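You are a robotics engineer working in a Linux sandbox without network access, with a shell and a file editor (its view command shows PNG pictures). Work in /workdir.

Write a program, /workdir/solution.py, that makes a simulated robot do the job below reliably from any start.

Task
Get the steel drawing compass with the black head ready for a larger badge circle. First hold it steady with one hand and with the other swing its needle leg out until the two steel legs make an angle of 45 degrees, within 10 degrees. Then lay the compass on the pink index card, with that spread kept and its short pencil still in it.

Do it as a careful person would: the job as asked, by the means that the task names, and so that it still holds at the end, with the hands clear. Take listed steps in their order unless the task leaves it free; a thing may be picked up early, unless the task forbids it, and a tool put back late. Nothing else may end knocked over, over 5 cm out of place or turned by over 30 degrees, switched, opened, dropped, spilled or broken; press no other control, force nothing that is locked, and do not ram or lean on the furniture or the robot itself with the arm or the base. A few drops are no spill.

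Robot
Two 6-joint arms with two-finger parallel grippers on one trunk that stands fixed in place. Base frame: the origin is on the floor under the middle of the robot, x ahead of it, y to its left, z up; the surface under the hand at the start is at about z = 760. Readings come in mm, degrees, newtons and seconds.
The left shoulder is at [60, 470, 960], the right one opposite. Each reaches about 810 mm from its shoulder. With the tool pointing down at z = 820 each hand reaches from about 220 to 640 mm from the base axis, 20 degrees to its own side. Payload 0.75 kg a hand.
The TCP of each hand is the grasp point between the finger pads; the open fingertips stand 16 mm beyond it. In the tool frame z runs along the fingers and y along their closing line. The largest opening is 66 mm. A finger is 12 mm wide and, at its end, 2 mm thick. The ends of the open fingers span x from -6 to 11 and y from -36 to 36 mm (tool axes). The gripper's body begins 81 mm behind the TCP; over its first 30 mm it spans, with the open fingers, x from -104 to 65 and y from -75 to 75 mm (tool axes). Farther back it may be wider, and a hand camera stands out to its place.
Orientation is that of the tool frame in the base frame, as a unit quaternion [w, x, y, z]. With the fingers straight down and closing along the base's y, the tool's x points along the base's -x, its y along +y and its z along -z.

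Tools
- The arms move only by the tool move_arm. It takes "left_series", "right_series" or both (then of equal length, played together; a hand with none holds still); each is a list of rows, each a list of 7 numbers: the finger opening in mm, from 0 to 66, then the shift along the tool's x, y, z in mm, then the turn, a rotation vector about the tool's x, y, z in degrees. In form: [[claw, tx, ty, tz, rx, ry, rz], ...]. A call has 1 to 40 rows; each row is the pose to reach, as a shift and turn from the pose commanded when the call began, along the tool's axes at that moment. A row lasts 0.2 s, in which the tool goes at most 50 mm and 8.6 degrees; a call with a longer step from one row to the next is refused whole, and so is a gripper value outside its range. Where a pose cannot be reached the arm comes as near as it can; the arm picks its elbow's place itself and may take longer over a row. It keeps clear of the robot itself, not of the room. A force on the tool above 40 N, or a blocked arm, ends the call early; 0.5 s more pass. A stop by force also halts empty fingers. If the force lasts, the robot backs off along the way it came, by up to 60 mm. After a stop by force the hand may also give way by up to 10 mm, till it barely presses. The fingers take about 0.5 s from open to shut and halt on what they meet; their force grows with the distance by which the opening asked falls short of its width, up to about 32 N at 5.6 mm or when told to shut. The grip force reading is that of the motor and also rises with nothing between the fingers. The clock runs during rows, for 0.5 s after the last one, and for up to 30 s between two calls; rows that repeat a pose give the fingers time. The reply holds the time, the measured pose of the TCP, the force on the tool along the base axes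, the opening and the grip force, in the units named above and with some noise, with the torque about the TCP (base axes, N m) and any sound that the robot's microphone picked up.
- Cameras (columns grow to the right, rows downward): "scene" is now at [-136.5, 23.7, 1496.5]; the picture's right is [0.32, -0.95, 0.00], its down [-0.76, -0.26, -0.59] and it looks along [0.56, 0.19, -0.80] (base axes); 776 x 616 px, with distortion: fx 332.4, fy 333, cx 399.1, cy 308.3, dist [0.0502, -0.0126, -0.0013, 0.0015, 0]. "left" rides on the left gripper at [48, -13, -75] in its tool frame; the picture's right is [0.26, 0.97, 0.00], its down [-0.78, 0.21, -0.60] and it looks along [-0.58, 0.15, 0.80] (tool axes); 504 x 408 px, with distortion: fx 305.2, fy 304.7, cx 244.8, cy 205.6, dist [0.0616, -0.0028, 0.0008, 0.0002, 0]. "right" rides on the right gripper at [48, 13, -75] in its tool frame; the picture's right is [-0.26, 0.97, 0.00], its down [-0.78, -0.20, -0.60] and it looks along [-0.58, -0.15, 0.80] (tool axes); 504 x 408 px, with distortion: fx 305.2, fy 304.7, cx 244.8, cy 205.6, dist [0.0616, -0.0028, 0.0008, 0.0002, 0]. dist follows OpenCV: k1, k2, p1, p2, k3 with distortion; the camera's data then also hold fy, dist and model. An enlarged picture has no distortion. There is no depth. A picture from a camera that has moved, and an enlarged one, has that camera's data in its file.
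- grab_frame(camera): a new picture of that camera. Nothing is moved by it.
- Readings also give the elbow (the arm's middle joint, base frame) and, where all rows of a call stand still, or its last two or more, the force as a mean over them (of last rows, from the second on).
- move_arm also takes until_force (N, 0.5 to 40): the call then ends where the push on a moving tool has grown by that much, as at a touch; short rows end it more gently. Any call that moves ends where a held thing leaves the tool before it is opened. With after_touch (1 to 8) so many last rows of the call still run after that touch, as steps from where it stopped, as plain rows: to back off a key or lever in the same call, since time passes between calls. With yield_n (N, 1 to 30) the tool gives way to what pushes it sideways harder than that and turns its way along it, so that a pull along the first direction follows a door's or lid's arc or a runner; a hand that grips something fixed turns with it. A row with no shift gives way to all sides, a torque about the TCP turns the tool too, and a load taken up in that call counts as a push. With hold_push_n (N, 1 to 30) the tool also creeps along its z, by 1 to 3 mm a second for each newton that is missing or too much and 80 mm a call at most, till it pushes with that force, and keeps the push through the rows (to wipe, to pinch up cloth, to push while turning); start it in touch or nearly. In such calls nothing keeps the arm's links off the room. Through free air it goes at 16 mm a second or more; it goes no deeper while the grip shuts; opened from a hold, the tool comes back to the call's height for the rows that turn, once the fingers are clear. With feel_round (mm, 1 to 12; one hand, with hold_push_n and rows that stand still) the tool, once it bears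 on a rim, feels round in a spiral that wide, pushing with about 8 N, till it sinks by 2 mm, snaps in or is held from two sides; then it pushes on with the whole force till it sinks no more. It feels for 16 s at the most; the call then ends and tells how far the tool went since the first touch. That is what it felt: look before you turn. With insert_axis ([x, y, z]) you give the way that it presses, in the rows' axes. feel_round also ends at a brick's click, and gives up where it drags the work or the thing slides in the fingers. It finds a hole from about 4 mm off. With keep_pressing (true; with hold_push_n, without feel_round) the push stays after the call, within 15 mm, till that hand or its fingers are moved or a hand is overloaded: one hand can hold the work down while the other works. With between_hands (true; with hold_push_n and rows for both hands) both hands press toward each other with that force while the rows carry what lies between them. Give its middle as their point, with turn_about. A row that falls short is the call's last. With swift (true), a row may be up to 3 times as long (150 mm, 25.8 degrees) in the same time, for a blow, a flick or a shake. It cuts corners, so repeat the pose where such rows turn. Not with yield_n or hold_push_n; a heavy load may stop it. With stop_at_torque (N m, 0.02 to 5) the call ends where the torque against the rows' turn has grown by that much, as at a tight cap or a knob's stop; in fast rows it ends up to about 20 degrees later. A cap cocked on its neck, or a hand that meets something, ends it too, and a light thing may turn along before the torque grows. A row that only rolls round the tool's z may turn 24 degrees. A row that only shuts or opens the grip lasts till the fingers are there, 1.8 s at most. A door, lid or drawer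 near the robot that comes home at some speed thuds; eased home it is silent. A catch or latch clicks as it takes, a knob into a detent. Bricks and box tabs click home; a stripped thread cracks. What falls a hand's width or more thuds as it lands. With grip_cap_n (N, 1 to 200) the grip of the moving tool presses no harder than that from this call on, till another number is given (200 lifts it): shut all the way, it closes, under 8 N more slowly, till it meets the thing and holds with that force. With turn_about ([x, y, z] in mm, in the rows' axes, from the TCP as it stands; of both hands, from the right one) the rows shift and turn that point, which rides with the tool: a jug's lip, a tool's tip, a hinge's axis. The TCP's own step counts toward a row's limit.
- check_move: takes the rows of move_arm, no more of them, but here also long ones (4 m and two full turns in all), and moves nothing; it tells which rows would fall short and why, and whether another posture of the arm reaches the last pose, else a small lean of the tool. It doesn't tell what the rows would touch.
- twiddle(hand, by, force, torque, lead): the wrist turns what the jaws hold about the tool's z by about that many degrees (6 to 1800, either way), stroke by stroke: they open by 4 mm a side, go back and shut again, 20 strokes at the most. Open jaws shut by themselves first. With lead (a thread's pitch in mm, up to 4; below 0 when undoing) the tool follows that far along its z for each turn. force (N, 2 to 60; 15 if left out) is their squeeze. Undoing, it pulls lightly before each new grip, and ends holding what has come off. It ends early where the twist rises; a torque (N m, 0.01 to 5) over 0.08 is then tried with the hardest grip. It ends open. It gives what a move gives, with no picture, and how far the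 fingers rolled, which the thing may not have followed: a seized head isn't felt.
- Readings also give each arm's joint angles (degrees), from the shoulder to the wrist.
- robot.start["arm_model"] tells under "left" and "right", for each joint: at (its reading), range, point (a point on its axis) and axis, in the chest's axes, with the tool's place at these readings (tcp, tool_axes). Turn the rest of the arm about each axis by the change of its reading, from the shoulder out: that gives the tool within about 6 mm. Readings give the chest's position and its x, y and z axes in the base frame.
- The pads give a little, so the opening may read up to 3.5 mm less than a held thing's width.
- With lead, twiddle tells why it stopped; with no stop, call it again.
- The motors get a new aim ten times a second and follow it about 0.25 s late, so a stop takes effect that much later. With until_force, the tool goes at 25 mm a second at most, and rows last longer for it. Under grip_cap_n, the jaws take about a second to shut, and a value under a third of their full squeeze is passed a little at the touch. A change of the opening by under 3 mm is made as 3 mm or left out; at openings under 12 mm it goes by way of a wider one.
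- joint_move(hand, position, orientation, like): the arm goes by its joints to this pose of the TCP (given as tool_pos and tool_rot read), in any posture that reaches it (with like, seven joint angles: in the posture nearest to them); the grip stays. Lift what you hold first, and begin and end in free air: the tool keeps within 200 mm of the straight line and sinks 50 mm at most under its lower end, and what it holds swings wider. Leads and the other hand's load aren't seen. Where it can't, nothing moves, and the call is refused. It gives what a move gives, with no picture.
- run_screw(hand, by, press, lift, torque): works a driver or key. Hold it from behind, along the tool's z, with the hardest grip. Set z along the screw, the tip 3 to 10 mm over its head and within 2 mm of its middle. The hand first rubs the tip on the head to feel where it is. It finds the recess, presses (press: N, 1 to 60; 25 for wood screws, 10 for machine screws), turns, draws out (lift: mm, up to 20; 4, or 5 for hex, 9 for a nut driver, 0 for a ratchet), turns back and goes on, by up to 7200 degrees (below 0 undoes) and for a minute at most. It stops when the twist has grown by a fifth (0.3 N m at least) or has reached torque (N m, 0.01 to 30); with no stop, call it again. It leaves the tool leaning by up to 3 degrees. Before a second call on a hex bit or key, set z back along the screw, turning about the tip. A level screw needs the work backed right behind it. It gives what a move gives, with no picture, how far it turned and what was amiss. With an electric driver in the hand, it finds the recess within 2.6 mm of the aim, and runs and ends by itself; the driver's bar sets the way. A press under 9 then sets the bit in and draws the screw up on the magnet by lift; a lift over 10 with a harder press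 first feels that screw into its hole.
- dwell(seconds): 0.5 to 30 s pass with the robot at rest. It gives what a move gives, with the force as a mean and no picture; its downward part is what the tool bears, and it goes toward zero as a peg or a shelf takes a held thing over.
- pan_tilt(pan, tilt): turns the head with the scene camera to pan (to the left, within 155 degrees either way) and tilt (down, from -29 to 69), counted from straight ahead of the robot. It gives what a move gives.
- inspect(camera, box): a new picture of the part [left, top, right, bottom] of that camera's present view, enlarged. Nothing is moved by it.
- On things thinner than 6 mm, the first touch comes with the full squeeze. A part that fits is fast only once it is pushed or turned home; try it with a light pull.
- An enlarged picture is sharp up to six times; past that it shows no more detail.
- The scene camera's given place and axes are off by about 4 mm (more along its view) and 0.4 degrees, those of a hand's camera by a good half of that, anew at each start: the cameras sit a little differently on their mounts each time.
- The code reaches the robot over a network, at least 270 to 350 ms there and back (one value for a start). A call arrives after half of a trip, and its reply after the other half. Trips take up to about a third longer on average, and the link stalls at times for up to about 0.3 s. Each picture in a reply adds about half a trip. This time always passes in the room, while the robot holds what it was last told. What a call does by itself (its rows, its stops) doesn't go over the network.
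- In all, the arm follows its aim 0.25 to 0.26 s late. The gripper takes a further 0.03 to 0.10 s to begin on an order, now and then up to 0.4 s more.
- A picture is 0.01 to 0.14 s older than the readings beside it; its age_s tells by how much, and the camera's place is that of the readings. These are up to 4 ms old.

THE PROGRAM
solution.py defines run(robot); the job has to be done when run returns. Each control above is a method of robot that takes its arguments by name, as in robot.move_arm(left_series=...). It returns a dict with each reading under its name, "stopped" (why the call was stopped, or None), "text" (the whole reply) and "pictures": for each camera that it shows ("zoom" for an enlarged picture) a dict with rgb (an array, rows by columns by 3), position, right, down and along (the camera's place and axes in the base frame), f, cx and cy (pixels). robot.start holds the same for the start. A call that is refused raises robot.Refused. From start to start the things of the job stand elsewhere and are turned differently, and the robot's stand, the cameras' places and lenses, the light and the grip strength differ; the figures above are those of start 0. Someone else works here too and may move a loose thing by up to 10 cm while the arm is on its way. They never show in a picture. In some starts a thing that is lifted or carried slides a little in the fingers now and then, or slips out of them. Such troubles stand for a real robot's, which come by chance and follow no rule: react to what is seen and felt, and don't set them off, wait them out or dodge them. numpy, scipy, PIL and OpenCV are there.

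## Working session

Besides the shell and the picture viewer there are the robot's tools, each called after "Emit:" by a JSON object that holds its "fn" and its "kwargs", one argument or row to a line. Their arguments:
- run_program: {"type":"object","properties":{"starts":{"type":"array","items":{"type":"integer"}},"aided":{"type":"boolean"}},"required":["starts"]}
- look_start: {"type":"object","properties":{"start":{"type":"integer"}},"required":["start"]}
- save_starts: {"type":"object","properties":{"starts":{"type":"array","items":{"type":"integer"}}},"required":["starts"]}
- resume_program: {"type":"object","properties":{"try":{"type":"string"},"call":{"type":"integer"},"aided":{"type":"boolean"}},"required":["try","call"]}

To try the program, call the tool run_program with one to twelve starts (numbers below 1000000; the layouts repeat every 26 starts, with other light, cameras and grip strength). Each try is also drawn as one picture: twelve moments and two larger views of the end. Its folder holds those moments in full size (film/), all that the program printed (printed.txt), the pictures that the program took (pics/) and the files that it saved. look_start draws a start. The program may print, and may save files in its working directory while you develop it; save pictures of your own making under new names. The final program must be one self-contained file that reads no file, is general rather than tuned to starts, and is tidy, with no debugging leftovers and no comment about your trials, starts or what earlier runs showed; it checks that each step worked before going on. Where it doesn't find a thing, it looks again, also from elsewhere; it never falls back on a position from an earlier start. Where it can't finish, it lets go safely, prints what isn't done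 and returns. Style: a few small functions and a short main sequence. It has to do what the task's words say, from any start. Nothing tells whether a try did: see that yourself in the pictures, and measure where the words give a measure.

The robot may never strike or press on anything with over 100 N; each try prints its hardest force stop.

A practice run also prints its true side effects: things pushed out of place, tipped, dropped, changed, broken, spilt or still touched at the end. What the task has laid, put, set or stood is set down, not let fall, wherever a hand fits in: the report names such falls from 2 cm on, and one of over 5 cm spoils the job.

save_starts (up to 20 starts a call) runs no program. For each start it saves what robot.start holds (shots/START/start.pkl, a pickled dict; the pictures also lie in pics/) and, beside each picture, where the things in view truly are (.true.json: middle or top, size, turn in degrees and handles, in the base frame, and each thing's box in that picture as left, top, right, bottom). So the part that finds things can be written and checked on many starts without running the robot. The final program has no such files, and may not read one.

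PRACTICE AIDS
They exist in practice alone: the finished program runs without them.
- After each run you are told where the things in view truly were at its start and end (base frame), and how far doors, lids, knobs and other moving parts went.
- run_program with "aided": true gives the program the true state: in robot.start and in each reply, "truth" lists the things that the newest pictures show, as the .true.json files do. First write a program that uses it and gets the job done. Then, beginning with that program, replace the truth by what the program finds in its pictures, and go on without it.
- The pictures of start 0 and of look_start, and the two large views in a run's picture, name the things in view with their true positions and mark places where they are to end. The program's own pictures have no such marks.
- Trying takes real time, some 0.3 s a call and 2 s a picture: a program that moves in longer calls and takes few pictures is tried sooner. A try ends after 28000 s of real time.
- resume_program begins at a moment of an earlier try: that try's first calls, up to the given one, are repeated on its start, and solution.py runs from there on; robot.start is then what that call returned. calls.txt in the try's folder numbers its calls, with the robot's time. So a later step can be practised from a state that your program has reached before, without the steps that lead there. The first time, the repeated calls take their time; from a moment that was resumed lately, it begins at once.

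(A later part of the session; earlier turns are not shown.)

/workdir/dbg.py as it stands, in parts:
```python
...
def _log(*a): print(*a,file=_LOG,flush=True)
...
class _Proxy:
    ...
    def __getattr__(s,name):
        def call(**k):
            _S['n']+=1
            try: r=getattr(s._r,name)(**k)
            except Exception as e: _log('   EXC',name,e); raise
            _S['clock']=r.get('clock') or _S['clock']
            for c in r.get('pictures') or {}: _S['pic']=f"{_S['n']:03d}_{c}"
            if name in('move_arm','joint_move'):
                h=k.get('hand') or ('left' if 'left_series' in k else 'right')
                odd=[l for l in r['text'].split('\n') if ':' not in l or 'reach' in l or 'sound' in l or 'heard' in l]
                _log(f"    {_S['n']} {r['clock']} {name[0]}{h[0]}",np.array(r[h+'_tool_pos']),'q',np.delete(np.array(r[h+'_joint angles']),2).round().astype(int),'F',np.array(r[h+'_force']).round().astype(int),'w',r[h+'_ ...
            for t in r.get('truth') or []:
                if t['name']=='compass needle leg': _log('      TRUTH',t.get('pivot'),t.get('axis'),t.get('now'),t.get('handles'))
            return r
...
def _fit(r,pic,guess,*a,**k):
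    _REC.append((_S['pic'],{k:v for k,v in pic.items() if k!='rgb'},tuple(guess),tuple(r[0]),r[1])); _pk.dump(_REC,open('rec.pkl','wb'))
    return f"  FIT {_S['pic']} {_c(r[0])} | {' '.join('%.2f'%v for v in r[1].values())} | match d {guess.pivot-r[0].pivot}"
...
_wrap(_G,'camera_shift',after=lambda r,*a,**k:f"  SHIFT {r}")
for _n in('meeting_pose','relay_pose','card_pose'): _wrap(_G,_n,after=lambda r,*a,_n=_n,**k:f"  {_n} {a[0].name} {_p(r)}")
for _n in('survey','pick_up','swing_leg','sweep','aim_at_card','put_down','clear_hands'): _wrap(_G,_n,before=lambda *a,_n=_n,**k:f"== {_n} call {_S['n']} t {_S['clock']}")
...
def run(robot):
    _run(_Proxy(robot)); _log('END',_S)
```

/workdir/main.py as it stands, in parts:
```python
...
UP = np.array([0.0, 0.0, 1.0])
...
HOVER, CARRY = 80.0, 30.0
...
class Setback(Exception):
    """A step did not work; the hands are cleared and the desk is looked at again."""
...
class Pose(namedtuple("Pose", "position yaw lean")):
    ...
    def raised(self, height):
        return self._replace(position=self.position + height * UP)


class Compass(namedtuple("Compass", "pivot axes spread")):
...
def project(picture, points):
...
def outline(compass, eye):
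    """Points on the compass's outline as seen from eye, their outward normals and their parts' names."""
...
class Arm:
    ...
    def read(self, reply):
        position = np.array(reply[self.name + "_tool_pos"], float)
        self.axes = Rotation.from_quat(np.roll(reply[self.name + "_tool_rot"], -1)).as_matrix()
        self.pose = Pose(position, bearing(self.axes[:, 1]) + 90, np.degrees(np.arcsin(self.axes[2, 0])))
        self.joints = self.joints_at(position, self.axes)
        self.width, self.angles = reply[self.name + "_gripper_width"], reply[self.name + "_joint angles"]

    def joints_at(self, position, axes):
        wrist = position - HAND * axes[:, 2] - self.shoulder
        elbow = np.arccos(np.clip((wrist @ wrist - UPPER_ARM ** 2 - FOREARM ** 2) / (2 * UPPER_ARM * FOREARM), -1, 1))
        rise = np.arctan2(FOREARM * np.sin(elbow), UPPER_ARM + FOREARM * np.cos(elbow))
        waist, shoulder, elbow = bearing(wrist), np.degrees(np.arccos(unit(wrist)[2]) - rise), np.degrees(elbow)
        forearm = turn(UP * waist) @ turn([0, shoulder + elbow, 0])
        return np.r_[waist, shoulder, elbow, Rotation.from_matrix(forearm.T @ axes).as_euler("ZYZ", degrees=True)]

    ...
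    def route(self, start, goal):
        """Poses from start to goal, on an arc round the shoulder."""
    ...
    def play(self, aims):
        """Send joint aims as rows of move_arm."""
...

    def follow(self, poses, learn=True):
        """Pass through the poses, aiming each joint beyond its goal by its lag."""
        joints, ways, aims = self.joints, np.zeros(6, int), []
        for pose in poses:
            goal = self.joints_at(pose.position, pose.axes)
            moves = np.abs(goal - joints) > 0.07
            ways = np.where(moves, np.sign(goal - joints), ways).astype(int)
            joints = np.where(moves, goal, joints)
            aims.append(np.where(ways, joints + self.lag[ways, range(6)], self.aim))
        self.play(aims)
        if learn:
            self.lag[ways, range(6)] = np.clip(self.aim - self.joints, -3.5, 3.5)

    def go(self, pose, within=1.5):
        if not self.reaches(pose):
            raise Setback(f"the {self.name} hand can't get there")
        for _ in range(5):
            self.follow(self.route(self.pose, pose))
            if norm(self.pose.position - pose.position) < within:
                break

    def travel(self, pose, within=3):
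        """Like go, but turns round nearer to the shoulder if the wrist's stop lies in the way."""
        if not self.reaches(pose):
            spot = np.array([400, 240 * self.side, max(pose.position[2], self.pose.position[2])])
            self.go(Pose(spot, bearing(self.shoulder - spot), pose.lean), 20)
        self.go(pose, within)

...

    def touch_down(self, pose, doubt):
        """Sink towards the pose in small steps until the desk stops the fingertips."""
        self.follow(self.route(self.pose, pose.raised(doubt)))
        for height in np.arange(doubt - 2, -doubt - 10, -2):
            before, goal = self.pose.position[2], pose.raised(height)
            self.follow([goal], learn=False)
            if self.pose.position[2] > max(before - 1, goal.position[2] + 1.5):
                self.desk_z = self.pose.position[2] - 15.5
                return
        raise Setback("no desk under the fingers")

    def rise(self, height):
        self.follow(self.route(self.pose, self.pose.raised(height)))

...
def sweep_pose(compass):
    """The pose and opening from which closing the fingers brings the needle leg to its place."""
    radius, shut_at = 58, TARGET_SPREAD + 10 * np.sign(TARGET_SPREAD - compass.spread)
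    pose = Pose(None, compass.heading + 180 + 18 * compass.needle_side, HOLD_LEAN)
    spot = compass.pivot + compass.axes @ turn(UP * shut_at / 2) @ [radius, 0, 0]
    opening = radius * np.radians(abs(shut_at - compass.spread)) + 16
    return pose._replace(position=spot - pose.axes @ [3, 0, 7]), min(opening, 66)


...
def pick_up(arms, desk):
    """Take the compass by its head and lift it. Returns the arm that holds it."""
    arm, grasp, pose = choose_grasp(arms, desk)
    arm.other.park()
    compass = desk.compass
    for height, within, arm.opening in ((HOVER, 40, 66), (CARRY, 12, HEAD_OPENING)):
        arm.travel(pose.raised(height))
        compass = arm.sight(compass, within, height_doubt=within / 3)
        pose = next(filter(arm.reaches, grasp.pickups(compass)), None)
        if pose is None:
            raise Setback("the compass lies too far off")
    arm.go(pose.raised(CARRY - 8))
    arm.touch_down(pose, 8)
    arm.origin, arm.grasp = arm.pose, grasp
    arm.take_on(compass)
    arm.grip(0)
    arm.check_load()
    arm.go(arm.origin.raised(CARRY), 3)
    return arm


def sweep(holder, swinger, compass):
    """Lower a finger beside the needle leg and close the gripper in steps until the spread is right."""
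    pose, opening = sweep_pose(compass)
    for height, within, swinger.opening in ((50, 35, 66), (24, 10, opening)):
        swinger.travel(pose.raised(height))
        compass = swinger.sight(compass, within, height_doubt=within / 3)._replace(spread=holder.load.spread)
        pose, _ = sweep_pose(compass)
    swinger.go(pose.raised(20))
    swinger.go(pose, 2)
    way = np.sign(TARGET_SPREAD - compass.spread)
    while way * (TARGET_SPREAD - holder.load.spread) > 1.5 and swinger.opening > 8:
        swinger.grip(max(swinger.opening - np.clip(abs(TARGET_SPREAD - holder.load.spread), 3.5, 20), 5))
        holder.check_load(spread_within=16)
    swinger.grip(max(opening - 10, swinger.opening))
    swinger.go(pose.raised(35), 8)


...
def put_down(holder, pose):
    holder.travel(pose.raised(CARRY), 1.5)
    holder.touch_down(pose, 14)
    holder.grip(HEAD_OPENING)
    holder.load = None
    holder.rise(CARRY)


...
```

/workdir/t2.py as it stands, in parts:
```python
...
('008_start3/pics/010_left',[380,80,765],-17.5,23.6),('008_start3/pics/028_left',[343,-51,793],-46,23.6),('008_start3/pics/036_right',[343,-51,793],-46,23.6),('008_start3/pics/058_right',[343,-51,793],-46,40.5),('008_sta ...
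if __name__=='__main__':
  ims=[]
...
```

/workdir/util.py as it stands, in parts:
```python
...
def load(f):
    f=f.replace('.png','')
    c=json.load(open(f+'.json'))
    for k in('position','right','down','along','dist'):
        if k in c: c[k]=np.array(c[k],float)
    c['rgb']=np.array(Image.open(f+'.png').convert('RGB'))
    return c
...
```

View /workdir/runs/011_start2/film.png

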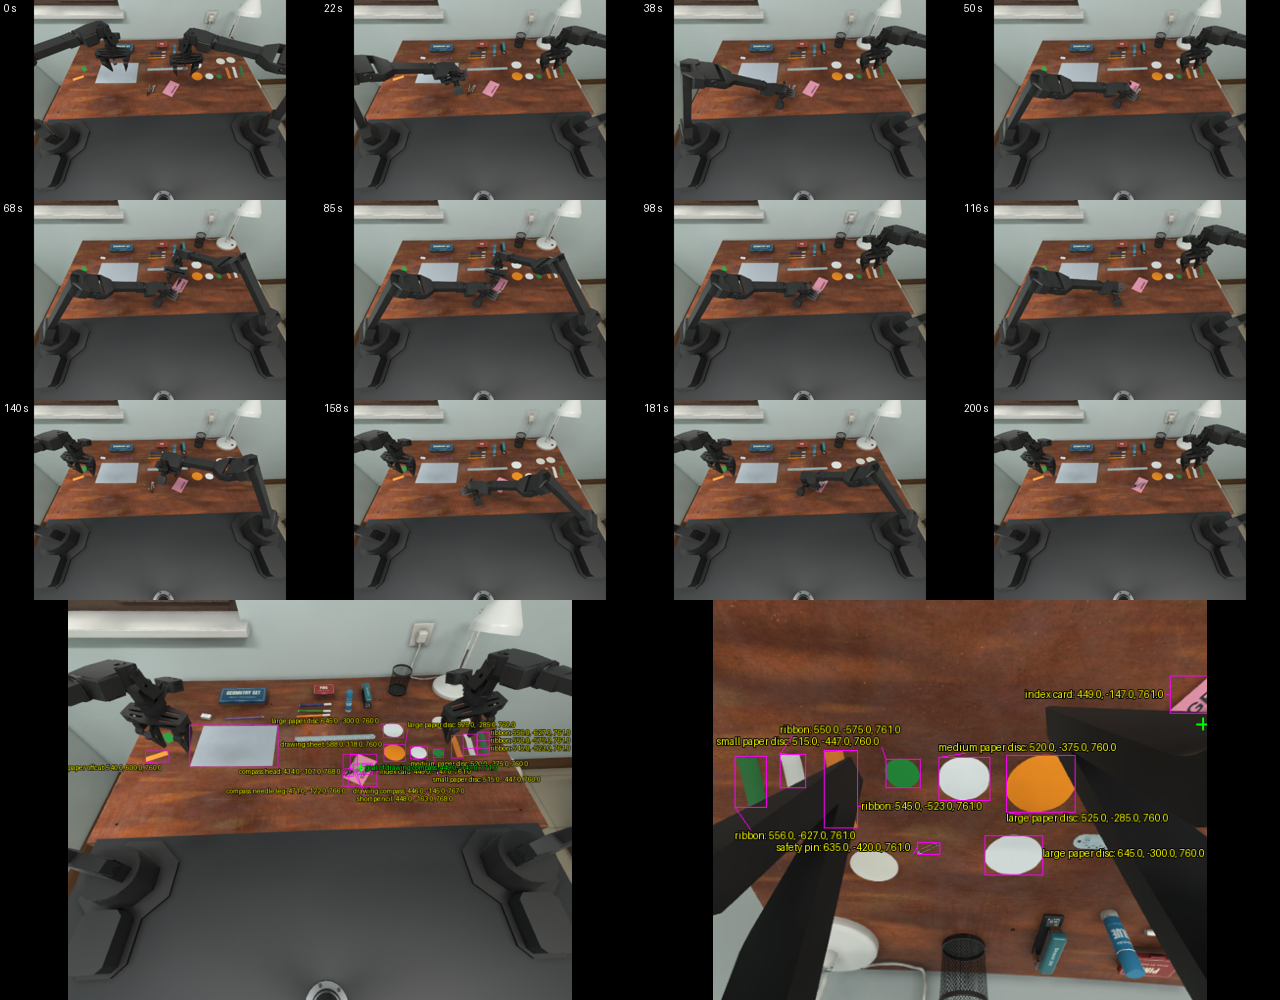

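```bash
cd /workdir && python - <<'EOF'
s=open('main.py').read()
def swap(a,b,new):
    global s
    i=s.index(a); j=s.index(b,i); s=s[:i]+new+s[j:]
swap("    def touch_down(","    def rise(",'''    def touch_down(self, pose, doubt):
        """Sink towards the pose in small steps until the desk holds the fingertips back."""
        self.follow(self.route(self.pose, pose.raised(doubt)))
        start, lag = self.pose, self.aim - self.joints_at(self.pose.position, pose.axes)
        for depth in np.arange(2, 2 * doubt + 16, 2):
            before = self.pose.position[2]
            self.play([self.joints_at(start.position - depth * UP, pose.axes) + lag])
            if self.pose.position[2] > max(before - 1, start.position[2] - depth + 3):
                self.desk_z = self.pose.position[2] - 15.5
                return
        raise Setback("no desk under the fingers")

''')
s=s.replace("def follow(self, poses, learn=True):","def follow(self, poses):").replace("""        if learn:
            self.lag[ways, range(6)] = np.clip(self.aim - self.joints, -3.5, 3.5)""","""        self.lag[ways, range(6)] = np.clip(self.aim - self.joints, -5, 5)""")
s=s.replace("TARGET_SPREAD + 10 * np.sign","TARGET_SPREAD + 14 * np.sign")
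s=s.replace("def travel(self, pose, within=3)","def travel(self, pose, within=4)")
s=s.replace("arm.go(pose.raised(CARRY - 8))","arm.go(pose.raised(CARRY - 8), 2)").replace("swinger.go(pose.raised(20))","swinger.go(pose.raised(20), 2)").replace("swinger.go(pose, 2)","swinger.go(pose, 3)").replace("holder.travel(pose.raised(CARRY), 1.5)","holder.travel(pose.raised(CARRY), 2)").replace("def go(self, pose, within=1.5)","def go(self, pose, within)").replace("arm.go(arm.origin.raised(CARRY), 3)","arm.go(arm.origin.raised(CARRY), 5)")
open('main.py','w').write(s)
d=open('dbg.py').read()
d=d.replace("if t['name']=='compass needle leg': _log(","if t['name']=='compass needle leg': _S['truth']=t\n                if t['name']=='compass needle leg' and name in('grab_frame','inspect'): _log(")
d=d.replace("tuple(r[0]),r[1]))","tuple(r[0]),r[1],_S.get('truth')))").replace("_log('END',_S)","_log('END',_S['n'],_S['clock'])")
d=d.replace("for _n in('meeting_pose','relay_pose','card_pose')","for _n in('relay_pose',)")
open('dbg.py','w').write(d)
EOF
cat main.py dbg.py > solution.py
```

```text
(no output)
```

Emit:
{"fn": "run_program", "kwargs": {
  "starts": [6,8,11,13,17,20],
  "aided": true
}}

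```text
start 6: the program ran to its end; ended at 237 s after 97 calls; force stops 0; side effects: none; picture: runs/012_start6/film.png
truly, at the start (base frame, mm): drawing compass middle [534.0, 685.0, 765.0], turned -45.0 degrees; compass needle leg middle [525.0, 705.0, 764.0], turned to 23.6 degrees (shut 6.0, open 90.0); index card middle [679.0, 430.0, 761.0], turned -136.0 degrees; left table drawer middle [351.0, 860.0, 665.0], slid to 0.0 (shut 0.0, open 300.0); compass head middle [495.0, 679.0, 765.0], turned to 11.8 degrees (shut 0.0, open 48.0); drawing sheet middle [474.0, 994.0, 760.0], its own corners [[295.0, 1030.0, 760.0], [500.0, 814.0, 760.0], [652.0, 959.0, 760.0], [448.0, 1174.0, 760.0]], 100% lying open; paper offcut middle [240.0, 1160.0, 760.0], its own corners [[201.0, 1161.0, 760.0], [272.0, 1136.0, 760.0], [280.0, 1158.0, 760.0], [209.0, 1184.0, 760.0]], 100% lying open; short pencil middle [552.0, 685.0, 766.0], turned 30.0 degrees
truly, at the end (base frame, mm): drawing compass middle [534.0, 685.0, 765.0], turned -45.0 degrees; compass needle leg middle [525.0, 705.0, 764.0], turned to 23.6 degrees (shut 6.0, open 90.0); index card middle [679.0, 430.0, 761.0], turned -136.0 degrees; compass head middle [495.0, 679.0, 765.0], turned to 11.8 degrees (shut 0.0, open 48.0); short pencil middle [552.0, 685.0, 766.0], turned 30.0 degrees; compass clamp nut middle [570.0, 686.0, 766.0], turned to 0.0 degrees (shut 0.0, open 180.0)
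truly, parts that move: compass needle leg turns from 6 (shut) to 90 (open) degrees: 23.6 at the start, 23.6 to 23.6 on the way, 23.6 at the end; left table drawer slides from 0 (shut) to 300 (open) mm: 0 at the start, 0 to 0 on the way, 0 at the end; compass head turns from 0 (shut) to 48 (open) degrees: 11.8 at the start, 11.8 to 11.8 on the way, 11.8 at the end; compass clamp nut turns from 0 (shut) to 180 (open) degrees: 0 at the start, 0 to 0 on the way, 0 at the end; right table drawer slides from 0 (shut) to 300 (open) mm: 0 at the start, 0 to 0 on the way, 0 at the end
Setback: the left hand doesn't see the compass where it should be
Setback: the left hand doesn't see the compass where it should be
Setback: the left hand doesn't see the compass where it should be
Setback: the left hand doesn't see the compass where it should be
Setback: the left hand doesn't see the compass where it should be
Setback: the left hand doesn't see the compass where it should be
Setback: the left hand doesn't see the compass where it should be
Setback: the left hand doesn't see the compass where it should be
Not done: the legs stand at 24 degrees

start 8: the program ran to its end; ended at 149 s after 98 calls; force stops 0; side effects: none; picture: runs/012_start8/film.png
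truly, at the start (base frame, mm): drawing compass middle [462.0, 57.0, 765.0], turned -90.0 degrees; compass needle leg middle [469.0, 77.0, 764.0], turned to 23.6 degrees (shut 6.0, open 90.0); index card middle [316.0, 15.0, 761.0], turned -44.0 degrees; compass head middle [430.0, 80.0, 765.0], turned to 11.8 degrees (shut 0.0, open 48.0); short pencil middle [474.0, 44.0, 766.0], turned -15.0 degrees; compass clamp nut middle [488.0, 31.0, 766.0], turned to 0.0 degrees (shut 0.0, open 180.0); large paper disc middle [575.0, -285.0, 760.0], its own corners [[547.0, -257.0, 760.0], [547.0, -313.0, 760.0], [603.0, -313.0, 760.0], [604.0, -256.0, 760.0]], 100% lying open; left table drawer middle [456.0, 310.0, 665.0], slid to 0.0 (shut 0.0, open 300.0); drawing sheet middle [638.0, 318.0, 760.0], its own corners [[537.0, 469.0, 760.0], [529.0, 172.0, 760.0], [739.0, 167.0, 760.0], [747.0, 464.0, 760.0]], 100% lying open; steel ruler middle [661.0, -66.0, 760.0], turned -90.0 degrees; right table drawer middle [456.0, -310.0, 665.0], slid to 0.0 (shut 0.0, open 300.0); medium paper disc middle [570.0, -375.0, 760.0], its own corners [[543.0, -362.0, 760.0], [557.0, -402.0, 760.0], [597.0, -388.0, 760.0], [583.0, -348.0, 760.0]], 100% lying open
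truly, at the end (base frame, mm): drawing compass middle [354.0, -40.0, 767.0], turned -145.0 degrees; compass needle leg middle [385.0, -25.0, 766.0], turned to 42.7 degrees (shut 6.0, open 90.0); index card middle [358.0, -43.0, 761.0], turned -45.0 degrees; medium paper disc middle [570.0, -375.0, 760.0], its own corners [[543.0, -362.0, 760.0], [557.0, -402.0, 760.0], [597.0, -388.0, 760.0], [583.0, -348.0, 760.0]], 100% lying open; small paper disc middle [565.0, -447.0, 760.0], its own corners [[546.0, -445.0, 760.0], [563.0, -467.0, 760.0], [585.0, -449.0, 760.0], [567.0, -427.0, 760.0]], 100% lying open; large paper disc middle [575.0, -285.0, 760.0], its own corners [[547.0, -257.0, 760.0], [547.0, -313.0, 760.0], [603.0, -313.0, 760.0], [604.0, -256.0, 760.0]], 100% lying open; right table drawer middle [456.0, -310.0, 665.0], slid to 0.0 (shut 0.0, open 300.0); left table drawer middle [456.0, 310.0, 665.0], slid to 0.0 (shut 0.0, open 300.0); ribbon middle [595.0, -523.0, 761.0], its own corners [[538.0, -510.0, 760.0], [539.0, -531.0, 760.0], [652.0, -534.0, 760.0], [650.0, -513.0, 760.0]], 100% lying open; drawing sheet middle [638.0, 318.0, 760.0], its own corners [[537.0, 469.0, 760.0], [529.0, 172.0, 760.0], [739.0, 167.0, 760.0], [747.0, 464.0, 760.0]], 100% lying open; ribbon middle [600.0, -575.0, 761.0], its own corners [[544.0, -559.0, 760.0], [545.0, -580.0, 760.0], [656.0, -591.0, 760.0], [656.0, -569.0, 760.0]], 100% lying open; paper offcut middle [590.0, 600.0, 760.0], its own corners [[563.0, 629.0, 760.0], [595.0, 561.0, 760.0], [617.0, 571.0, 760.0], [585.0, 639.0, 760.0]], 100% lying open; compass clamp nut middle [348.0, -75.0, 768.0], turned to 0.0 degrees (shut 0.0, open 180.0); safety pin middle [685.0, -420.0, 761.0], turned -55.0 degrees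; large paper disc middle [695.0, -300.0, 760.0], its own corners [[662.0, -277.0, 760.0], [672.0, -332.0, 760.0], [728.0, -323.0, 760.0], [718.0, -267.0, 760.0]], 100% lying open; short pencil middle [350.0, -57.0, 768.0], turned -69.0 degrees
truly, parts that move: compass needle leg turns from 6 (shut) to 90 (open) degrees: 23.6 at the start, 23.6 to 43 on the way, 42.7 at the end; compass head turns from 0 (shut) to 48 (open) degrees: 11.8 at the start, 11.8 to 21.5 on the way, 21.4 at the end; compass clamp nut turns from 0 (shut) to 180 (open) degrees: 0 at the start, 0 to 0 on the way, 0 at the end; left table drawer slides from 0 (shut) to 300 (open) mm: 0 at the start, 0 to 0 on the way, 0 at the end; right table drawer slides from 0 (shut) to 300 (open) mm: 0 at the start, 0 to 0 on the way, 0 at the end
Done: the compass lies on the card, spread to 41 degrees.

start 11: the program ran to its end; ended at 195 s after 136 calls; force stops 0; side effects: none; picture: runs/012_start11/film.png
truly, at the start (base frame, mm): drawing compass middle [412.0, 107.0, 765.0], turned -90.0 degrees; compass needle leg middle [419.0, 127.0, 764.0], turned to 23.6 degrees (shut 6.0, open 90.0); index card middle [281.0, -61.0, 761.0], turned -6.0 degrees; compass head middle [380.0, 130.0, 765.0], turned to 11.8 degrees (shut 0.0, open 48.0); short pencil middle [424.0, 94.0, 766.0], turned -15.0 degrees; compass clamp nut middle [438.0, 81.0, 766.0], turned to 0.0 degrees (shut 0.0, open 180.0); drawing sheet middle [588.0, 368.0, 760.0], its own corners [[487.0, 519.0, 760.0], [479.0, 222.0, 760.0], [689.0, 217.0, 760.0], [697.0, 514.0, 760.0]], 100% lying open; large paper disc middle [525.0, -235.0, 760.0], its own corners [[497.0, -207.0, 760.0], [497.0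, -263.0, 760.0], [553.0, -263.0, 760.0], [554.0, -206.0, 760.0]], 100% lying open; steel ruler middle [611.0, -16.0, 760.0], turned -90.0 degrees; medium paper disc middle [520.0, -325.0, 760.0], its own corners [[493.0, -312.0, 760.0], [507.0, -352.0, 760.0], [547.0, -338.0, 760.0], [533.0, -298.0, 760.0]], 100% lying open
truly, at the end (base frame, mm): drawing compass middle [281.0, -58.0, 767.0], turned 84.0 degrees; compass needle leg middle [272.0, -90.0, 766.0], turned to 43.0 degrees (shut 6.0, open 90.0); index card middle [279.0, -59.0, 761.0], turned -5.0 degrees; small paper disc middle [515.0, -397.0, 760.0], its own corners [[496.0, -395.0, 760.0], [513.0, -417.0, 760.0], [535.0, -399.0, 760.0], [517.0, -377.0, 760.0]], 100% lying open; medium paper disc middle [520.0, -325.0, 760.0], its own corners [[493.0, -312.0, 760.0], [507.0, -352.0, 760.0], [547.0, -338.0, 760.0], [533.0, -298.0, 760.0]], 100% lying open; ribbon middle [545.0, -473.0, 761.0], its own corners [[488.0, -460.0, 760.0], [489.0, -481.0, 760.0], [602.0, -484.0, 760.0], [600.0, -463.0, 760.0]], 100% lying open; large paper disc middle [525.0, -235.0, 760.0], its own corners [[497.0, -207.0, 760.0], [497.0, -263.0, 760.0], [553.0, -263.0, 760.0], [554.0, -206.0, 760.0]], 100% lying open; drawing sheet middle [588.0, 368.0, 760.0], its own corners [[487.0, 519.0, 760.0], [479.0, 222.0, 760.0], [689.0, 217.0, 760.0], [697.0, 514.0, 760.0]], 100% lying open; ribbon middle [550.0, -525.0, 761.0], its own corners [[494.0, -509.0, 760.0], [495.0, -530.0, 760.0], [606.0, -541.0, 760.0], [606.0, -519.0, 760.0]], 100% lying open; safety pin middle [635.0, -370.0, 761.0], turned -55.0 degrees; ribbon middle [556.0, -577.0, 761.0], its own corners [[501.0, -557.0, 760.0], [500.0, -578.0, 761.0],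 [611.0, -595.0, 760.0], [612.0, -575.0, 760.0]], 100% lying open; large paper disc middle [645.0, -250.0, 760.0], its own corners [[612.0, -227.0, 760.0], [622.0, -282.0, 760.0], [678.0, -273.0, 760.0], [668.0, -217.0, 760.0]], 100% lying open; round badge card middle [675.0, -450.0, 761.0], turned -90.0 degrees; compass head middle [311.0, -85.0, 768.0], turned to 21.5 degrees (shut 0.0, open 48.0); paper offcut middle [540.0, 650.0, 760.0], its own corners [[513.0, 679.0, 760.0], [545.0, 611.0, 760.0], [567.0, 621.0, 760.0], [535.0, 689.0, 760.0]], 100% lying open; round badge card middle [685.0, -535.0, 761.0], turned -90.0 degrees
truly, parts that move: compass needle leg turns from 6 (shut) to 90 (open) degrees: 23.6 at the start, 23.6 to 43.6 on the way, 43 at the end; compass head turns from 0 (shut) to 48 (open) degrees: 11.8 at the start, 11.8 to 21.8 on the way, 21.5 at the end; compass clamp nut turns from 0 (shut) to 180 (open) degrees: 0 at the start, 0 to 0 on the way, 0 at the end; glue stick knob turns from 0 (shut) to 180 (open) degrees: -0 at the start, -0 to -0 on the way, -0 at the end
Done: the compass lies on the card, spread to 43 degrees.

start 13: the program ran to its end; ended at 137 s after 94 calls; force stops 0; side effects: none; picture: runs/012_start13/film.png
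truly, at the start (base frame, mm): drawing compass middle [462.0, 7.0, 765.0], turned -90.0 degrees; compass needle leg middle [469.0, 27.0, 764.0], turned to 23.6 degrees (shut 6.0, open 90.0); index card middle [331.0, -195.0, 761.0], turned 4.0 degrees; compass head middle [430.0, 30.0, 765.0], turned to 11.8 degrees (shut 0.0, open 48.0); short pencil middle [474.0, -6.0, 766.0], turned -15.0 degrees; compass clamp nut middle [488.0, -19.0, 766.0], turned to 0.0 degrees (shut 0.0, open 180.0); left table drawer middle [456.0, 260.0, 665.0], slid to 0.0 (shut 0.0, open 300.0); drawing sheet middle [638.0, 268.0, 760.0], its own corners [[537.0, 419.0, 760.0], [529.0, 122.0, 760.0], [739.0, 117.0, 760.0], [747.0, 414.0, 760.0]], 100% lying open; large paper disc middle [575.0, -335.0, 760.0], its own corners [[547.0, -307.0, 760.0], [547.0, -363.0, 760.0], [603.0, -363.0, 760.0], [604.0, -306.0, 760.0]], 100% lying open; steel ruler middle [661.0, -116.0, 760.0], turned -90.0 degrees; medium paper disc middle [570.0, -425.0, 760.0], its own corners [[543.0, -412.0, 760.0], [557.0, -452.0, 760.0], [597.0, -438.0, 760.0], [583.0, -398.0, 760.0]], 100% lying open; right table drawer middle [456.0, -360.0, 665.0], slid to 0.0 (shut 0.0, open 300.0); large paper disc middle [695.0, -350.0, 760.0], its own corners [[662.0, -327.0, 760.0], [672.0, -382.0, 760.0], [728.0, -373.0, 760.0], [718.0, -317.0, 760.0]], 100% lying open; small paper disc middle [565.0, -497.0, 760.0], its own corners [[546.0, -495.0, 760.0], [563.0, -517.0, 760.0], [585.0, -499.0, 760.0], [567.0, -477.0, 760.0]], 100% lying open
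truly, at the end (base frame, mm): drawing compass middle [337.0, -199.0, 768.0], turned 95.0 degrees; compass needle leg middle [334.0, -232.0, 765.0], turned to 42.1 degrees (shut 6.0, open 90.0); index card middle [331.0, -194.0, 761.0], turned 4.0 degrees; compass head middle [371.0, -220.0, 768.0], turned to 21.1 degrees (shut 0.0, open 48.0); medium paper disc middle [570.0, -425.0, 760.0], its own corners [[543.0, -412.0, 760.0], [557.0, -452.0, 760.0], [597.0, -438.0, 760.0], [583.0, -398.0, 760.0]], 100% lying open; short pencil middle [324.0, -186.0, 768.0], turned 170.0 degrees; large paper disc middle [575.0, -335.0, 760.0], its own corners [[547.0, -307.0, 760.0], [547.0, -363.0, 760.0], [603.0, -363.0, 760.0], [604.0, -306.0, 760.0]], 100% lying open; compass clamp nut middle [309.0, -175.0, 768.0], turned to 0.0 degrees (shut 0.0, open 180.0); small paper disc middle [565.0, -497.0, 760.0], its own corners [[546.0, -495.0, 760.0], [563.0, -517.0, 760.0], [585.0, -499.0, 760.0], [567.0, -477.0, 760.0]], 100% lying open; right table drawer middle [456.0, -360.0, 665.0], slid to 0.0 (shut 0.0, open 300.0); paper offcut middle [590.0, 550.0, 760.0], its own corners [[563.0, 579.0, 760.0], [595.0, 511.0, 760.0], [617.0, 521.0, 760.0], [585.0, 589.0, 760.0]], 100% lying open; left table drawer middle [456.0, 260.0, 665.0], slid to 0.0 (shut 0.0, open 300.0); ribbon middle [595.0, -573.0, 761.0], its own corners [[538.0, -560.0, 760.0], [539.0, -581.0, 760.0], [652.0, -584.0, 760.0], [650.0, -563.0, 760.0]], 100% lying open; drawing sheet middle [638.0, 268.0, 760.0], its own corners [[537.0, 419.0, 760.0], [529.0, 122.0, 760.0], [739.0, 117.0, 760.0], [747.0, 414.0, 760.0]], 100% lying open; large paper disc middle [695.0, -350.0, 760.0], its own corners [[662.0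, -327.0, 760.0], [672.0, -382.0, 760.0], [728.0, -373.0, 760.0], [718.0, -317.0, 760.0]], 100% lying open; safety pin middle [685.0, -470.0, 761.0], turned -55.0 degrees
truly, parts that move: compass needle leg turns from 6 (shut) to 90 (open) degrees: 23.6 at the start, 23.6 to 42.1 on the way, 42.1 at the end; compass head turns from 0 (shut) to 48 (open) degrees: 11.8 at the start, 11.8 to 21.1 on the way, 21.1 at the end; compass clamp nut turns from 0 (shut) to 180 (open) degrees: 0 at the start, 0 to 0 on the way, 0 at the end; left table drawer slides from 0 (shut) to 300 (open) mm: 0 at the start, 0 to 0 on the way, 0 at the end; right table drawer slides from 0 (shut) to 300 (open) mm: 0 at the start, 0 to 0 on the way, 0 at the end
Done: the compass lies on the card, spread to 42 degrees.

start 17: the program ran to its end; ended at 181 s after 108 calls; force stops 0; side effects: none; picture: runs/012_start17/film.png
truly, at the start (base frame, mm): drawing compass middle [412.0, 157.0, 765.0], turned -90.0 degrees; compass needle leg middle [419.0, 177.0, 764.0], turned to 23.6 degrees (shut 6.0, open 90.0); index card middle [261.0, -37.0, 761.0], turned 129.0 degrees; compass clamp nut middle [438.0, 131.0, 766.0], turned to 0.0 degrees (shut 0.0, open 180.0); short pencil middle [424.0, 144.0, 766.0], turned -15.0 degrees; compass head middle [380.0, 180.0, 765.0], turned to 11.8 degrees (shut 0.0, open 48.0); large paper disc middle [525.0, -185.0, 760.0], its own corners [[497.0, -157.0, 760.0], [497.0, -213.0, 760.0], [553.0, -213.0, 760.0], [554.0, -156.0, 760.0]], 100% lying open; steel ruler middle [611.0, 34.0, 760.0], turned -90.0 degrees; medium paper disc middle [520.0, -275.0, 760.0], its own corners [[493.0, -262.0, 760.0], [507.0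, -302.0, 760.0], [547.0, -288.0, 760.0], [533.0, -248.0, 760.0]], 100% lying open; drawing sheet middle [588.0, 418.0, 760.0], its own corners [[487.0, 569.0, 760.0], [479.0, 272.0, 760.0], [689.0, 267.0, 760.0], [697.0, 564.0, 760.0]], 100% lying open; large paper disc middle [645.0, -200.0, 760.0], its own corners [[612.0, -177.0, 760.0], [622.0, -232.0, 760.0], [678.0, -223.0, 760.0], [668.0, -167.0, 760.0]], 100% lying open; small paper disc middle [515.0, -347.0, 760.0], its own corners [[496.0, -345.0, 760.0], [513.0, -367.0, 760.0], [535.0, -349.0, 760.0], [517.0, -327.0, 760.0]], 100% lying open; glue cap middle [770.0, -30.0, 838.0], turned -90.0 degrees
truly, at the end (base frame, mm): drawing compass middle [252.0, -35.0, 767.0], turned -155.0 degrees; compass needle leg middle [284.0, -27.0, 766.0], turned to 41.2 degrees (shut 6.0, open 90.0); index card middle [261.0, -37.0, 761.0], turned 130.0 degrees; small paper disc middle [515.0, -347.0, 760.0], its own corners [[496.0, -345.0, 760.0], [513.0, -367.0, 760.0], [535.0, -349.0, 760.0], [517.0, -327.0, 760.0]], 100% lying open; ribbon middle [545.0, -423.0, 761.0], its own corners [[488.0, -410.0, 760.0], [489.0, -431.0, 760.0], [602.0, -434.0, 760.0], [600.0, -413.0, 760.0]], 100% lying open; medium paper disc middle [520.0, -275.0, 760.0], its own corners [[493.0, -262.0, 760.0], [507.0, -302.0, 760.0], [547.0, -288.0, 760.0], [533.0, -248.0, 760.0]], 100% lying open; ribbon middle [550.0, -475.0, 761.0], its own corners [[494.0, -459.0, 760.0], [495.0, -480.0, 760.0], [606.0, -491.0, 760.0], [606.0, -469.0, 760.0]], 100% lying open; drawing sheet middle [588.0, 418.0, 760.0], its own corners [[487.0, 569.0, 760.0], [479.0, 272.0, 760.0], [689.0, 267.0, 760.0], [697.0, 564.0, 760.0]], 100% lying open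; ribbon middle [556.0, -527.0, 761.0], its own corners [[501.0, -507.0, 760.0], [500.0, -528.0, 761.0], [611.0, -545.0, 760.0], [612.0, -525.0, 760.0]], 100% lying open; large paper disc middle [525.0, -185.0, 760.0], its own corners [[497.0, -157.0, 760.0], [497.0, -213.0, 760.0], [553.0, -213.0, 760.0], [554.0, -156.0, 760.0]], 100% lying open; safety pin middle [635.0, -320.0, 761.0], turned -55.0 degrees; round badge card middle [675.0, -400.0, 761.0], turned -90.0 degrees; round badge card middle [685.0, -485.0, 761.0], turned -90.0 degrees; large paper disc middle [645.0, -200.0, 760.0], its own corners [[612.0, -177.0, 760.0], [622.0, -232.0, 760.0], [678.0, -223.0, 760.0], [668.0, -167.0, 760.0]], 100% lying open; compass clamp nut middle [240.0, -69.0, 768.0], turned to 0.0 degrees (shut 0.0, open 180.0); long pencil middle [735.0, 400.0, 764.0], turned -86.0 degrees
truly, parts that move: compass needle leg turns from 6 (shut) to 90 (open) degrees: 23.6 at the start, 23.6 to 42.4 on the way, 41.2 at the end; compass clamp nut turns from 0 (shut) to 180 (open) degrees: 0 at the start, 0 to 0 on the way, 0 at the end; compass head turns from 0 (shut) to 48 (open) degrees: 11.8 at the start, 11.8 to 21.2 on the way, 20.6 at the end; glue stick knob turns from 0 (shut) to 180 (open) degrees: -0 at the start, -0 to -0 on the way, -0 at the end
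Setback: the left hand doesn't see the compass where it should be
Done: the compass lies on the card, spread to 40 degrees.

start 20: the program ran to its end; ended at 191 s after 136 calls; force stops 0; side effects: none; picture: runs/012_start20/film.png
truly, at the start (base frame, mm): drawing compass middle [462.0, 57.0, 765.0], turned -90.0 degrees; compass needle leg middle [469.0, 77.0, 764.0], turned to 23.6 degrees (shut 6.0, open 90.0); index card middle [373.0, -115.0, 761.0], turned -138.0 degrees; compass head middle [430.0, 80.0, 765.0], turned to 11.8 degrees (shut 0.0, open 48.0); short pencil middle [474.0, 44.0, 766.0], turned -15.0 degrees; compass clamp nut middle [488.0, 31.0, 766.0], turned to 0.0 degrees (shut 0.0, open 180.0); left table drawer middle [456.0, 310.0, 665.0], slid to 0.0 (shut 0.0, open 300.0); drawing sheet middle [638.0, 318.0, 760.0], its own corners [[537.0, 469.0, 760.0], [529.0, 172.0, 760.0], [739.0, 167.0, 760.0], [747.0, 464.0, 760.0]], 100% lying open; large paper disc middle [575.0, -285.0, 760.0], its own corners [[547.0, -257.0, 760.0], [547.0, -313.0, 760.0], [603.0, -313.0, 760.0], [604.0, -257.0, 760.0]], 100% lying open; right table drawer middle [456.0, -310.0, 665.0], slid to 0.0 (shut 0.0, open 300.0); steel ruler middle [661.0, -66.0, 760.0], turned -90.0 degrees
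truly, at the end (base frame, mm): drawing compass middle [376.0, -119.0, 767.0], turned -49.0 degrees; compass needle leg middle [358.0, -90.0, 766.0], turned to 43.4 degrees (shut 6.0, open 90.0); index card middle [374.0, -117.0, 761.0], turned -138.0 degrees; medium paper disc middle [570.0, -375.0, 760.0], its own corners [[543.0, -362.0, 760.0], [557.0, -403.0, 760.0], [597.0, -388.0, 760.0], [583.0, -348.0, 760.0]], 100% lying open; small paper disc middle [565.0, -447.0, 760.0], its own corners [[545.0, -445.0, 760.0], [563.0, -467.0, 760.0], [585.0, -449.0, 760.0], [567.0, -427.0, 760.0]], 100% lying open; large paper disc middle [575.0, -285.0, 760.0], its own corners [[547.0, -257.0, 760.0], [547.0, -313.0, 760.0], [603.0, -313.0, 760.0], [604.0, -257.0, 760.0]], 100% lying open; right table drawer middle [456.0, -310.0, 665.0], slid to 0.0 (shut 0.0, open 300.0); left table drawer middle [456.0, 310.0, 665.0], slid to 0.0 (shut 0.0, open 300.0); ribbon middle [595.0, -523.0, 761.0], its own corners [[537.0, -510.0, 760.0], [539.0, -531.0, 760.0], [652.0, -534.0, 760.0], [650.0, -513.0, 760.0]], 100% lying open; short pencil middle [394.0, -121.0, 768.0], turned 26.0 degrees; compass clamp nut middle [412.0, -121.0, 768.0], turned to 0.0 degrees (shut 0.0, open 180.0); compass head middle [336.0, -122.0, 768.0], turned to 21.7 degrees (shut 0.0, open 48.0); drawing sheet middle [638.0, 318.0, 760.0], its own corners [[537.0, 469.0, 760.0], [529.0, 172.0, 760.0], [739.0, 167.0, 760.0], [747.0, 464.0, 760.0]], 100% lying open; ribbon middle [600.0, -575.0, 761.0], its own corners [[544.0, -559.0, 760.0], [545.0, -580.0, 760.0], [656.0, -591.0, 760.0], [656.0, -569.0, 760.0]], 100% lying open; paper offcut middle [590.0, 600.0, 760.0], its own corners [[563.0, 629.0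, 760.0], [595.0, 561.0, 760.0], [617.0, 571.0, 760.0], [585.0, 639.0, 760.0]], 100% lying open; safety pin middle [685.0, -420.0, 761.0], turned -55.0 degrees
truly, parts that move: compass needle leg turns from 6 (shut) to 90 (open) degrees: 23.6 at the start, 23.6 to 44.2 on the way, 43.4 at the end; compass head turns from 0 (shut) to 48 (open) degrees: 11.8 at the start, 11.8 to 22.1 on the way, 21.7 at the end; compass clamp nut turns from 0 (shut) to 180 (open) degrees: 0 at the start, 0 to 0 on the way, 0 at the end; left table drawer slides from 0 (shut) to 300 (open) mm: 0 at the start, 0 to 0 on the way, 0 at the end; right table drawer slides from 0 (shut) to 300 (open) mm: 0 at the start, 0 to 0 on the way, 0 at the end
Done: the compass lies on the card, spread to 45 degrees.
```

```bash
cd /workdir && grep -v "^    [0-9]" runs/012_start6/log.txt | head -24 | cut -c1-220; echo; grep -B9 -A1 SETBACK runs/012_start17/log.txt | cut -c1-220; echo; grep -h TOUCH runs/012_*/log.txt
```

```text
  SHIFT [ 1.5 -0.7  0.3]
  SHIFT [-4.3 -4.   7.4]
== survey call 0 t 0
      TRUTH [495.0, 679.0, 765.0] [-0.01, 0.09, 1.0] 23.6 [[534.0, 711.0, 763.0]]
  CARD 007_scene Card(centre=array([683., 432., 760.]), yaw=np.float64(43.0))
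      TRUTH [495.0, 679.0, 765.0] [-0.01, 0.09, 1.0] 23.6 [[534.0, 711.0, 763.0]]
  FIT 008_zoom piv [497.4 680.3 765. ] h 26.6 up [-0.7 -0.2] s 24.0 | 1.00 1.00 0.97 0.76 0.50 0.79 0.90 0.89 | match d [ 0.3  0.7 -0. ]
  FIND [-4.8 -1.8  0. ] guess piv [502.3 682.1 765. ] h 30.0 up [0. 0.] s 24.0
== pick_up call 8 t 16.4
  go left [492.4 676.9 853.9] yaw 33.6 lean 30.0 err [-1.3 -1.8 -1.5] lag [ 0.2 -0.  -0.   0.   0.   0.8] [ 0.  -1.9  0.  -0.7 -0.5  0.4]
      TRUTH [495.0, 679.0, 765.0] [-0.01, 0.09, 1.0] 23.6 [[534.0, 711.0, 763.0]]
  SHIFT [ 0.9 -0.9  1.5]
  FIT 012_left piv [498.2 675.2 767. ] h 25.9 up [-1.2 -2.4] s 24.3 | 0.76 0.92 0.28 0.67 0.50 1.00 1.00 1.00 | match d [ 1.2  0.1 -2. ]
  FIND NONE guess piv [497.4 680.3 765. ] h 26.6 up [-0.7 -0.2] s 24.0
!! SETBACK the left hand doesn't see the compass where it should be
== clear_hands call 12 t 31.0
== survey call 16 t 42.0
      TRUTH [495.0, 679.0, 765.0] [-0.01, 0.09, 1.0] 23.6 [[534.0, 711.0, 763.0]]
  CARD 018_scene Card(centre=array([683., 432., 760.]), yaw=np.float64(44.5))
      TRUTH [495.0, 679.0, 765.0] [-0.01, 0.09, 1.0] 23.6 [[534.0, 711.0, 763.0]]
  FIT 019_zoom piv [497.6 680.4 765. ] h 26.6 up [-0.6 -0.2] s 24.1 | 1.00 1.00 1.00 0.76 0.50 0.71 0.80 0.94 | match d [ 0.2  0.6 -0. ]
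  FIND [-4.7 -1.7  0. ] guess piv [502.3 682.1 765. ] h 30.0 up [0. 0.] s 24.0
== pick_up call 19 t 43.2
  go left [492.5 677.  853.9] yaw 33.6 lean 30.0 err [-0.5 -0.7 -0.1] lag [ 0.4 -0.1  0.2  0.  -0.1  0.9] [-0.2 -2.  -0.7 -0.7 -0.9 -0.3]

    10 24.4 ml [384.  185.7 848.2] q [  48   14  121  -39   23 -118] F [-1  2  2] w 65.9  
    11 25.6 ml [381.9 184.2 848. ] q [  48   14  121  -38   23 -119] F [-2  2 -3] w 65.9  
    12 26.7 ml [382.3 183.3 848.6] q [  48   14  121  -37   23 -119] F [ 0  2 -8] w 65.9  
    13 27.8 ml [383.7 182.3 853.2] q [  48   14  121  -38   23 -118] F [ 4 -2 -8] w 65.9  
  go left [384.3 182.6 854. ] yaw -19.0 lean 30.0 err [-0.6 -0.3 -0.8] lag [-0.  -0.2  0.1  0.4 -0.1 -0. ] [-0.1 -2.1 -0.5  0.5 -0.2  0.5]
      TRUTH [380.0, 180.0, 765.0] [0.05, 0.07, 1.0] 23.6 [[430.0, 175.0, 763.0]]
  SHIFT [-0.1  2.5 -2.7]
  FIT 015_left piv [382.  185.8 763.8] h -15.3 up [-4.4  0. ] s 23.7 | 0.81 0.92 0.39 0.50 0.50 1.00 1.00 1.00 | match d [ 1.  -0.9  1.2]
  FIND NONE guess piv [390.1 180.6 765.1] h -19.0 up [-1.9  1.2] s 24.2
!! SETBACK the left hand doesn't see the compass where it should be
== clear_hands call 15 t 29.2

  TOUCH left [384.3 141.5 772.6] yaw -15.5 lean 30.0 err [-1.6 -1.5  1.9]
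  TOUCH left [377.4  67.7 778.4] yaw 21.5 lean 30.0 err [ 0.7  3.4 -3.3]
  TOUCH right [379.8  54.3 768.7] yaw 19.8 lean 30.0 err [-1.2  0.   3.8]
  TOUCH right [328.  -89.7 779. ] yaw 163.9 lean 30.0 err [-2.3  0.6  7. ]
  TOUCH right [423.   37.6 772.2] yaw -12.2 lean 30.0 err [-2.   0.1  2.2]
  TOUCH right [ 383.6 -217.3  774.9] yaw 171.4 lean 30.0 err [-0.2 -1.   0.7]
  TOUCH left [379.3 189.4 773.1] yaw -14.8 lean 30.0 err [ 1.5 -0.6  2.3]
  TOUCH left [261.4  12.1 780.1] yaw -75.1 lean 30.0 err [0.1 0.4 0.5]
  TOUCH left [421.9  74.6 774.1] yaw -16.0 lean 30.0 err [-0.5 -0.   2.6]
  TOUCH left [423.4  44.5 780.4] yaw 18.9 lean 30.0 err [ 5.1 -3.8 -1. ]
  TOUCH right [430.9  41.8 773.8] yaw 21.4 lean 30.0 err [-2.  0.  1.]
  TOUCH right [ 334.3 -130.8  774.3] yaw 32.7 lean 30.0 err [0.3 2.3 3.8]
  TOUCH left [433.1  94.9 772. ] yaw -15.8 lean 30.0 err [0.3 0.  1.8]
  TOUCH left [355.4  11.3 776.3] yaw -63.1 lean 30.0 err [ 2.5  2.9 -1.4]
```

```bash
cd /workdir && cat > view.py <<'EOF'
"""view.py out cols  run:picname ...   overlay of the recorded fits"""
import sys,pickle,main
from main import *
from PIL import Image
def recs(run):
    out=[]
    for r in pickle.load(open(f'runs/{run}/rec.pkl','rb')):
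        pic=dict(r[1]); pic['rgb']=np.array(Image.open(f'runs/{run}/pics/{r[0]}.png').convert('RGB'))
        out.append(dict(name=f'{run}/{r[0]}',pic=pic,guess=Compass(*r[2]),fit=Compass(*r[3]),shares=r[4],truth=r[5] if len(r)>5 else None))
    return out
def draw(pic,c,label,size=(504,408),crop=False):
    pts,_,_=outline(c,pic['position']); uv=project(pic,pts); H,W=pic['rgb'].shape[:2]
    lo,hi=np.zeros(2),np.array([W,H],float)
    if crop:
        lo=np.maximum(uv.min(0)-15,0); hi=np.minimum(uv.max(0)+15,hi)
        if (hi-lo).min()<10: lo,hi=np.zeros(2),np.array([W,H],float)
    s=min(size[0]/(hi[0]-lo[0]),size[1]/(hi[1]-lo[1]))
    im=cv2.warpAffine(pic['rgb'],np.array([[s,0,-lo[0]*s],[0,s,-lo[1]*s]]),size,flags=cv2.INTER_CUBIC)
    for p in uv: cv2.circle(im,tuple(np.int32(np.clip((p-lo)*s,-99,9999))),1,(0,255,0),-1)
    cv2.putText(im,label,(3,size[1]-6),0,.45,(255,255,0)); return im
def tile(ims,cols,out):
    ims=ims+[np.zeros_like(ims[0])]*(-len(ims)%cols)
    Image.fromarray(np.vstack([np.hstack(ims[i:i+cols]) for i in range(0,len(ims),cols)])).save(out)
if __name__=='__main__':
    ims=[]
    for a in sys.argv[3:]:
        run,names=a.split(':')
        for r in recs(run):
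            if names=='all' or any(r['name'].split('/')[1].startswith(n) for n in names.split(',')): ims.append(draw(r['pic'],r['fit'],r['name']))
    tile(ims,int(sys.argv[2]),sys.argv[1])
EOF
grep FIT runs/012_start6/log.txt | head -3 | cut -c1-20; grep -B3 SETBACK runs/012_start17/log.txt | grep FIT | cut -c1-20
```

```text
  FIT 008_zoom piv [
  FIT 012_left piv [
  FIT 019_zoom piv [
  FIT 015_left piv [
```

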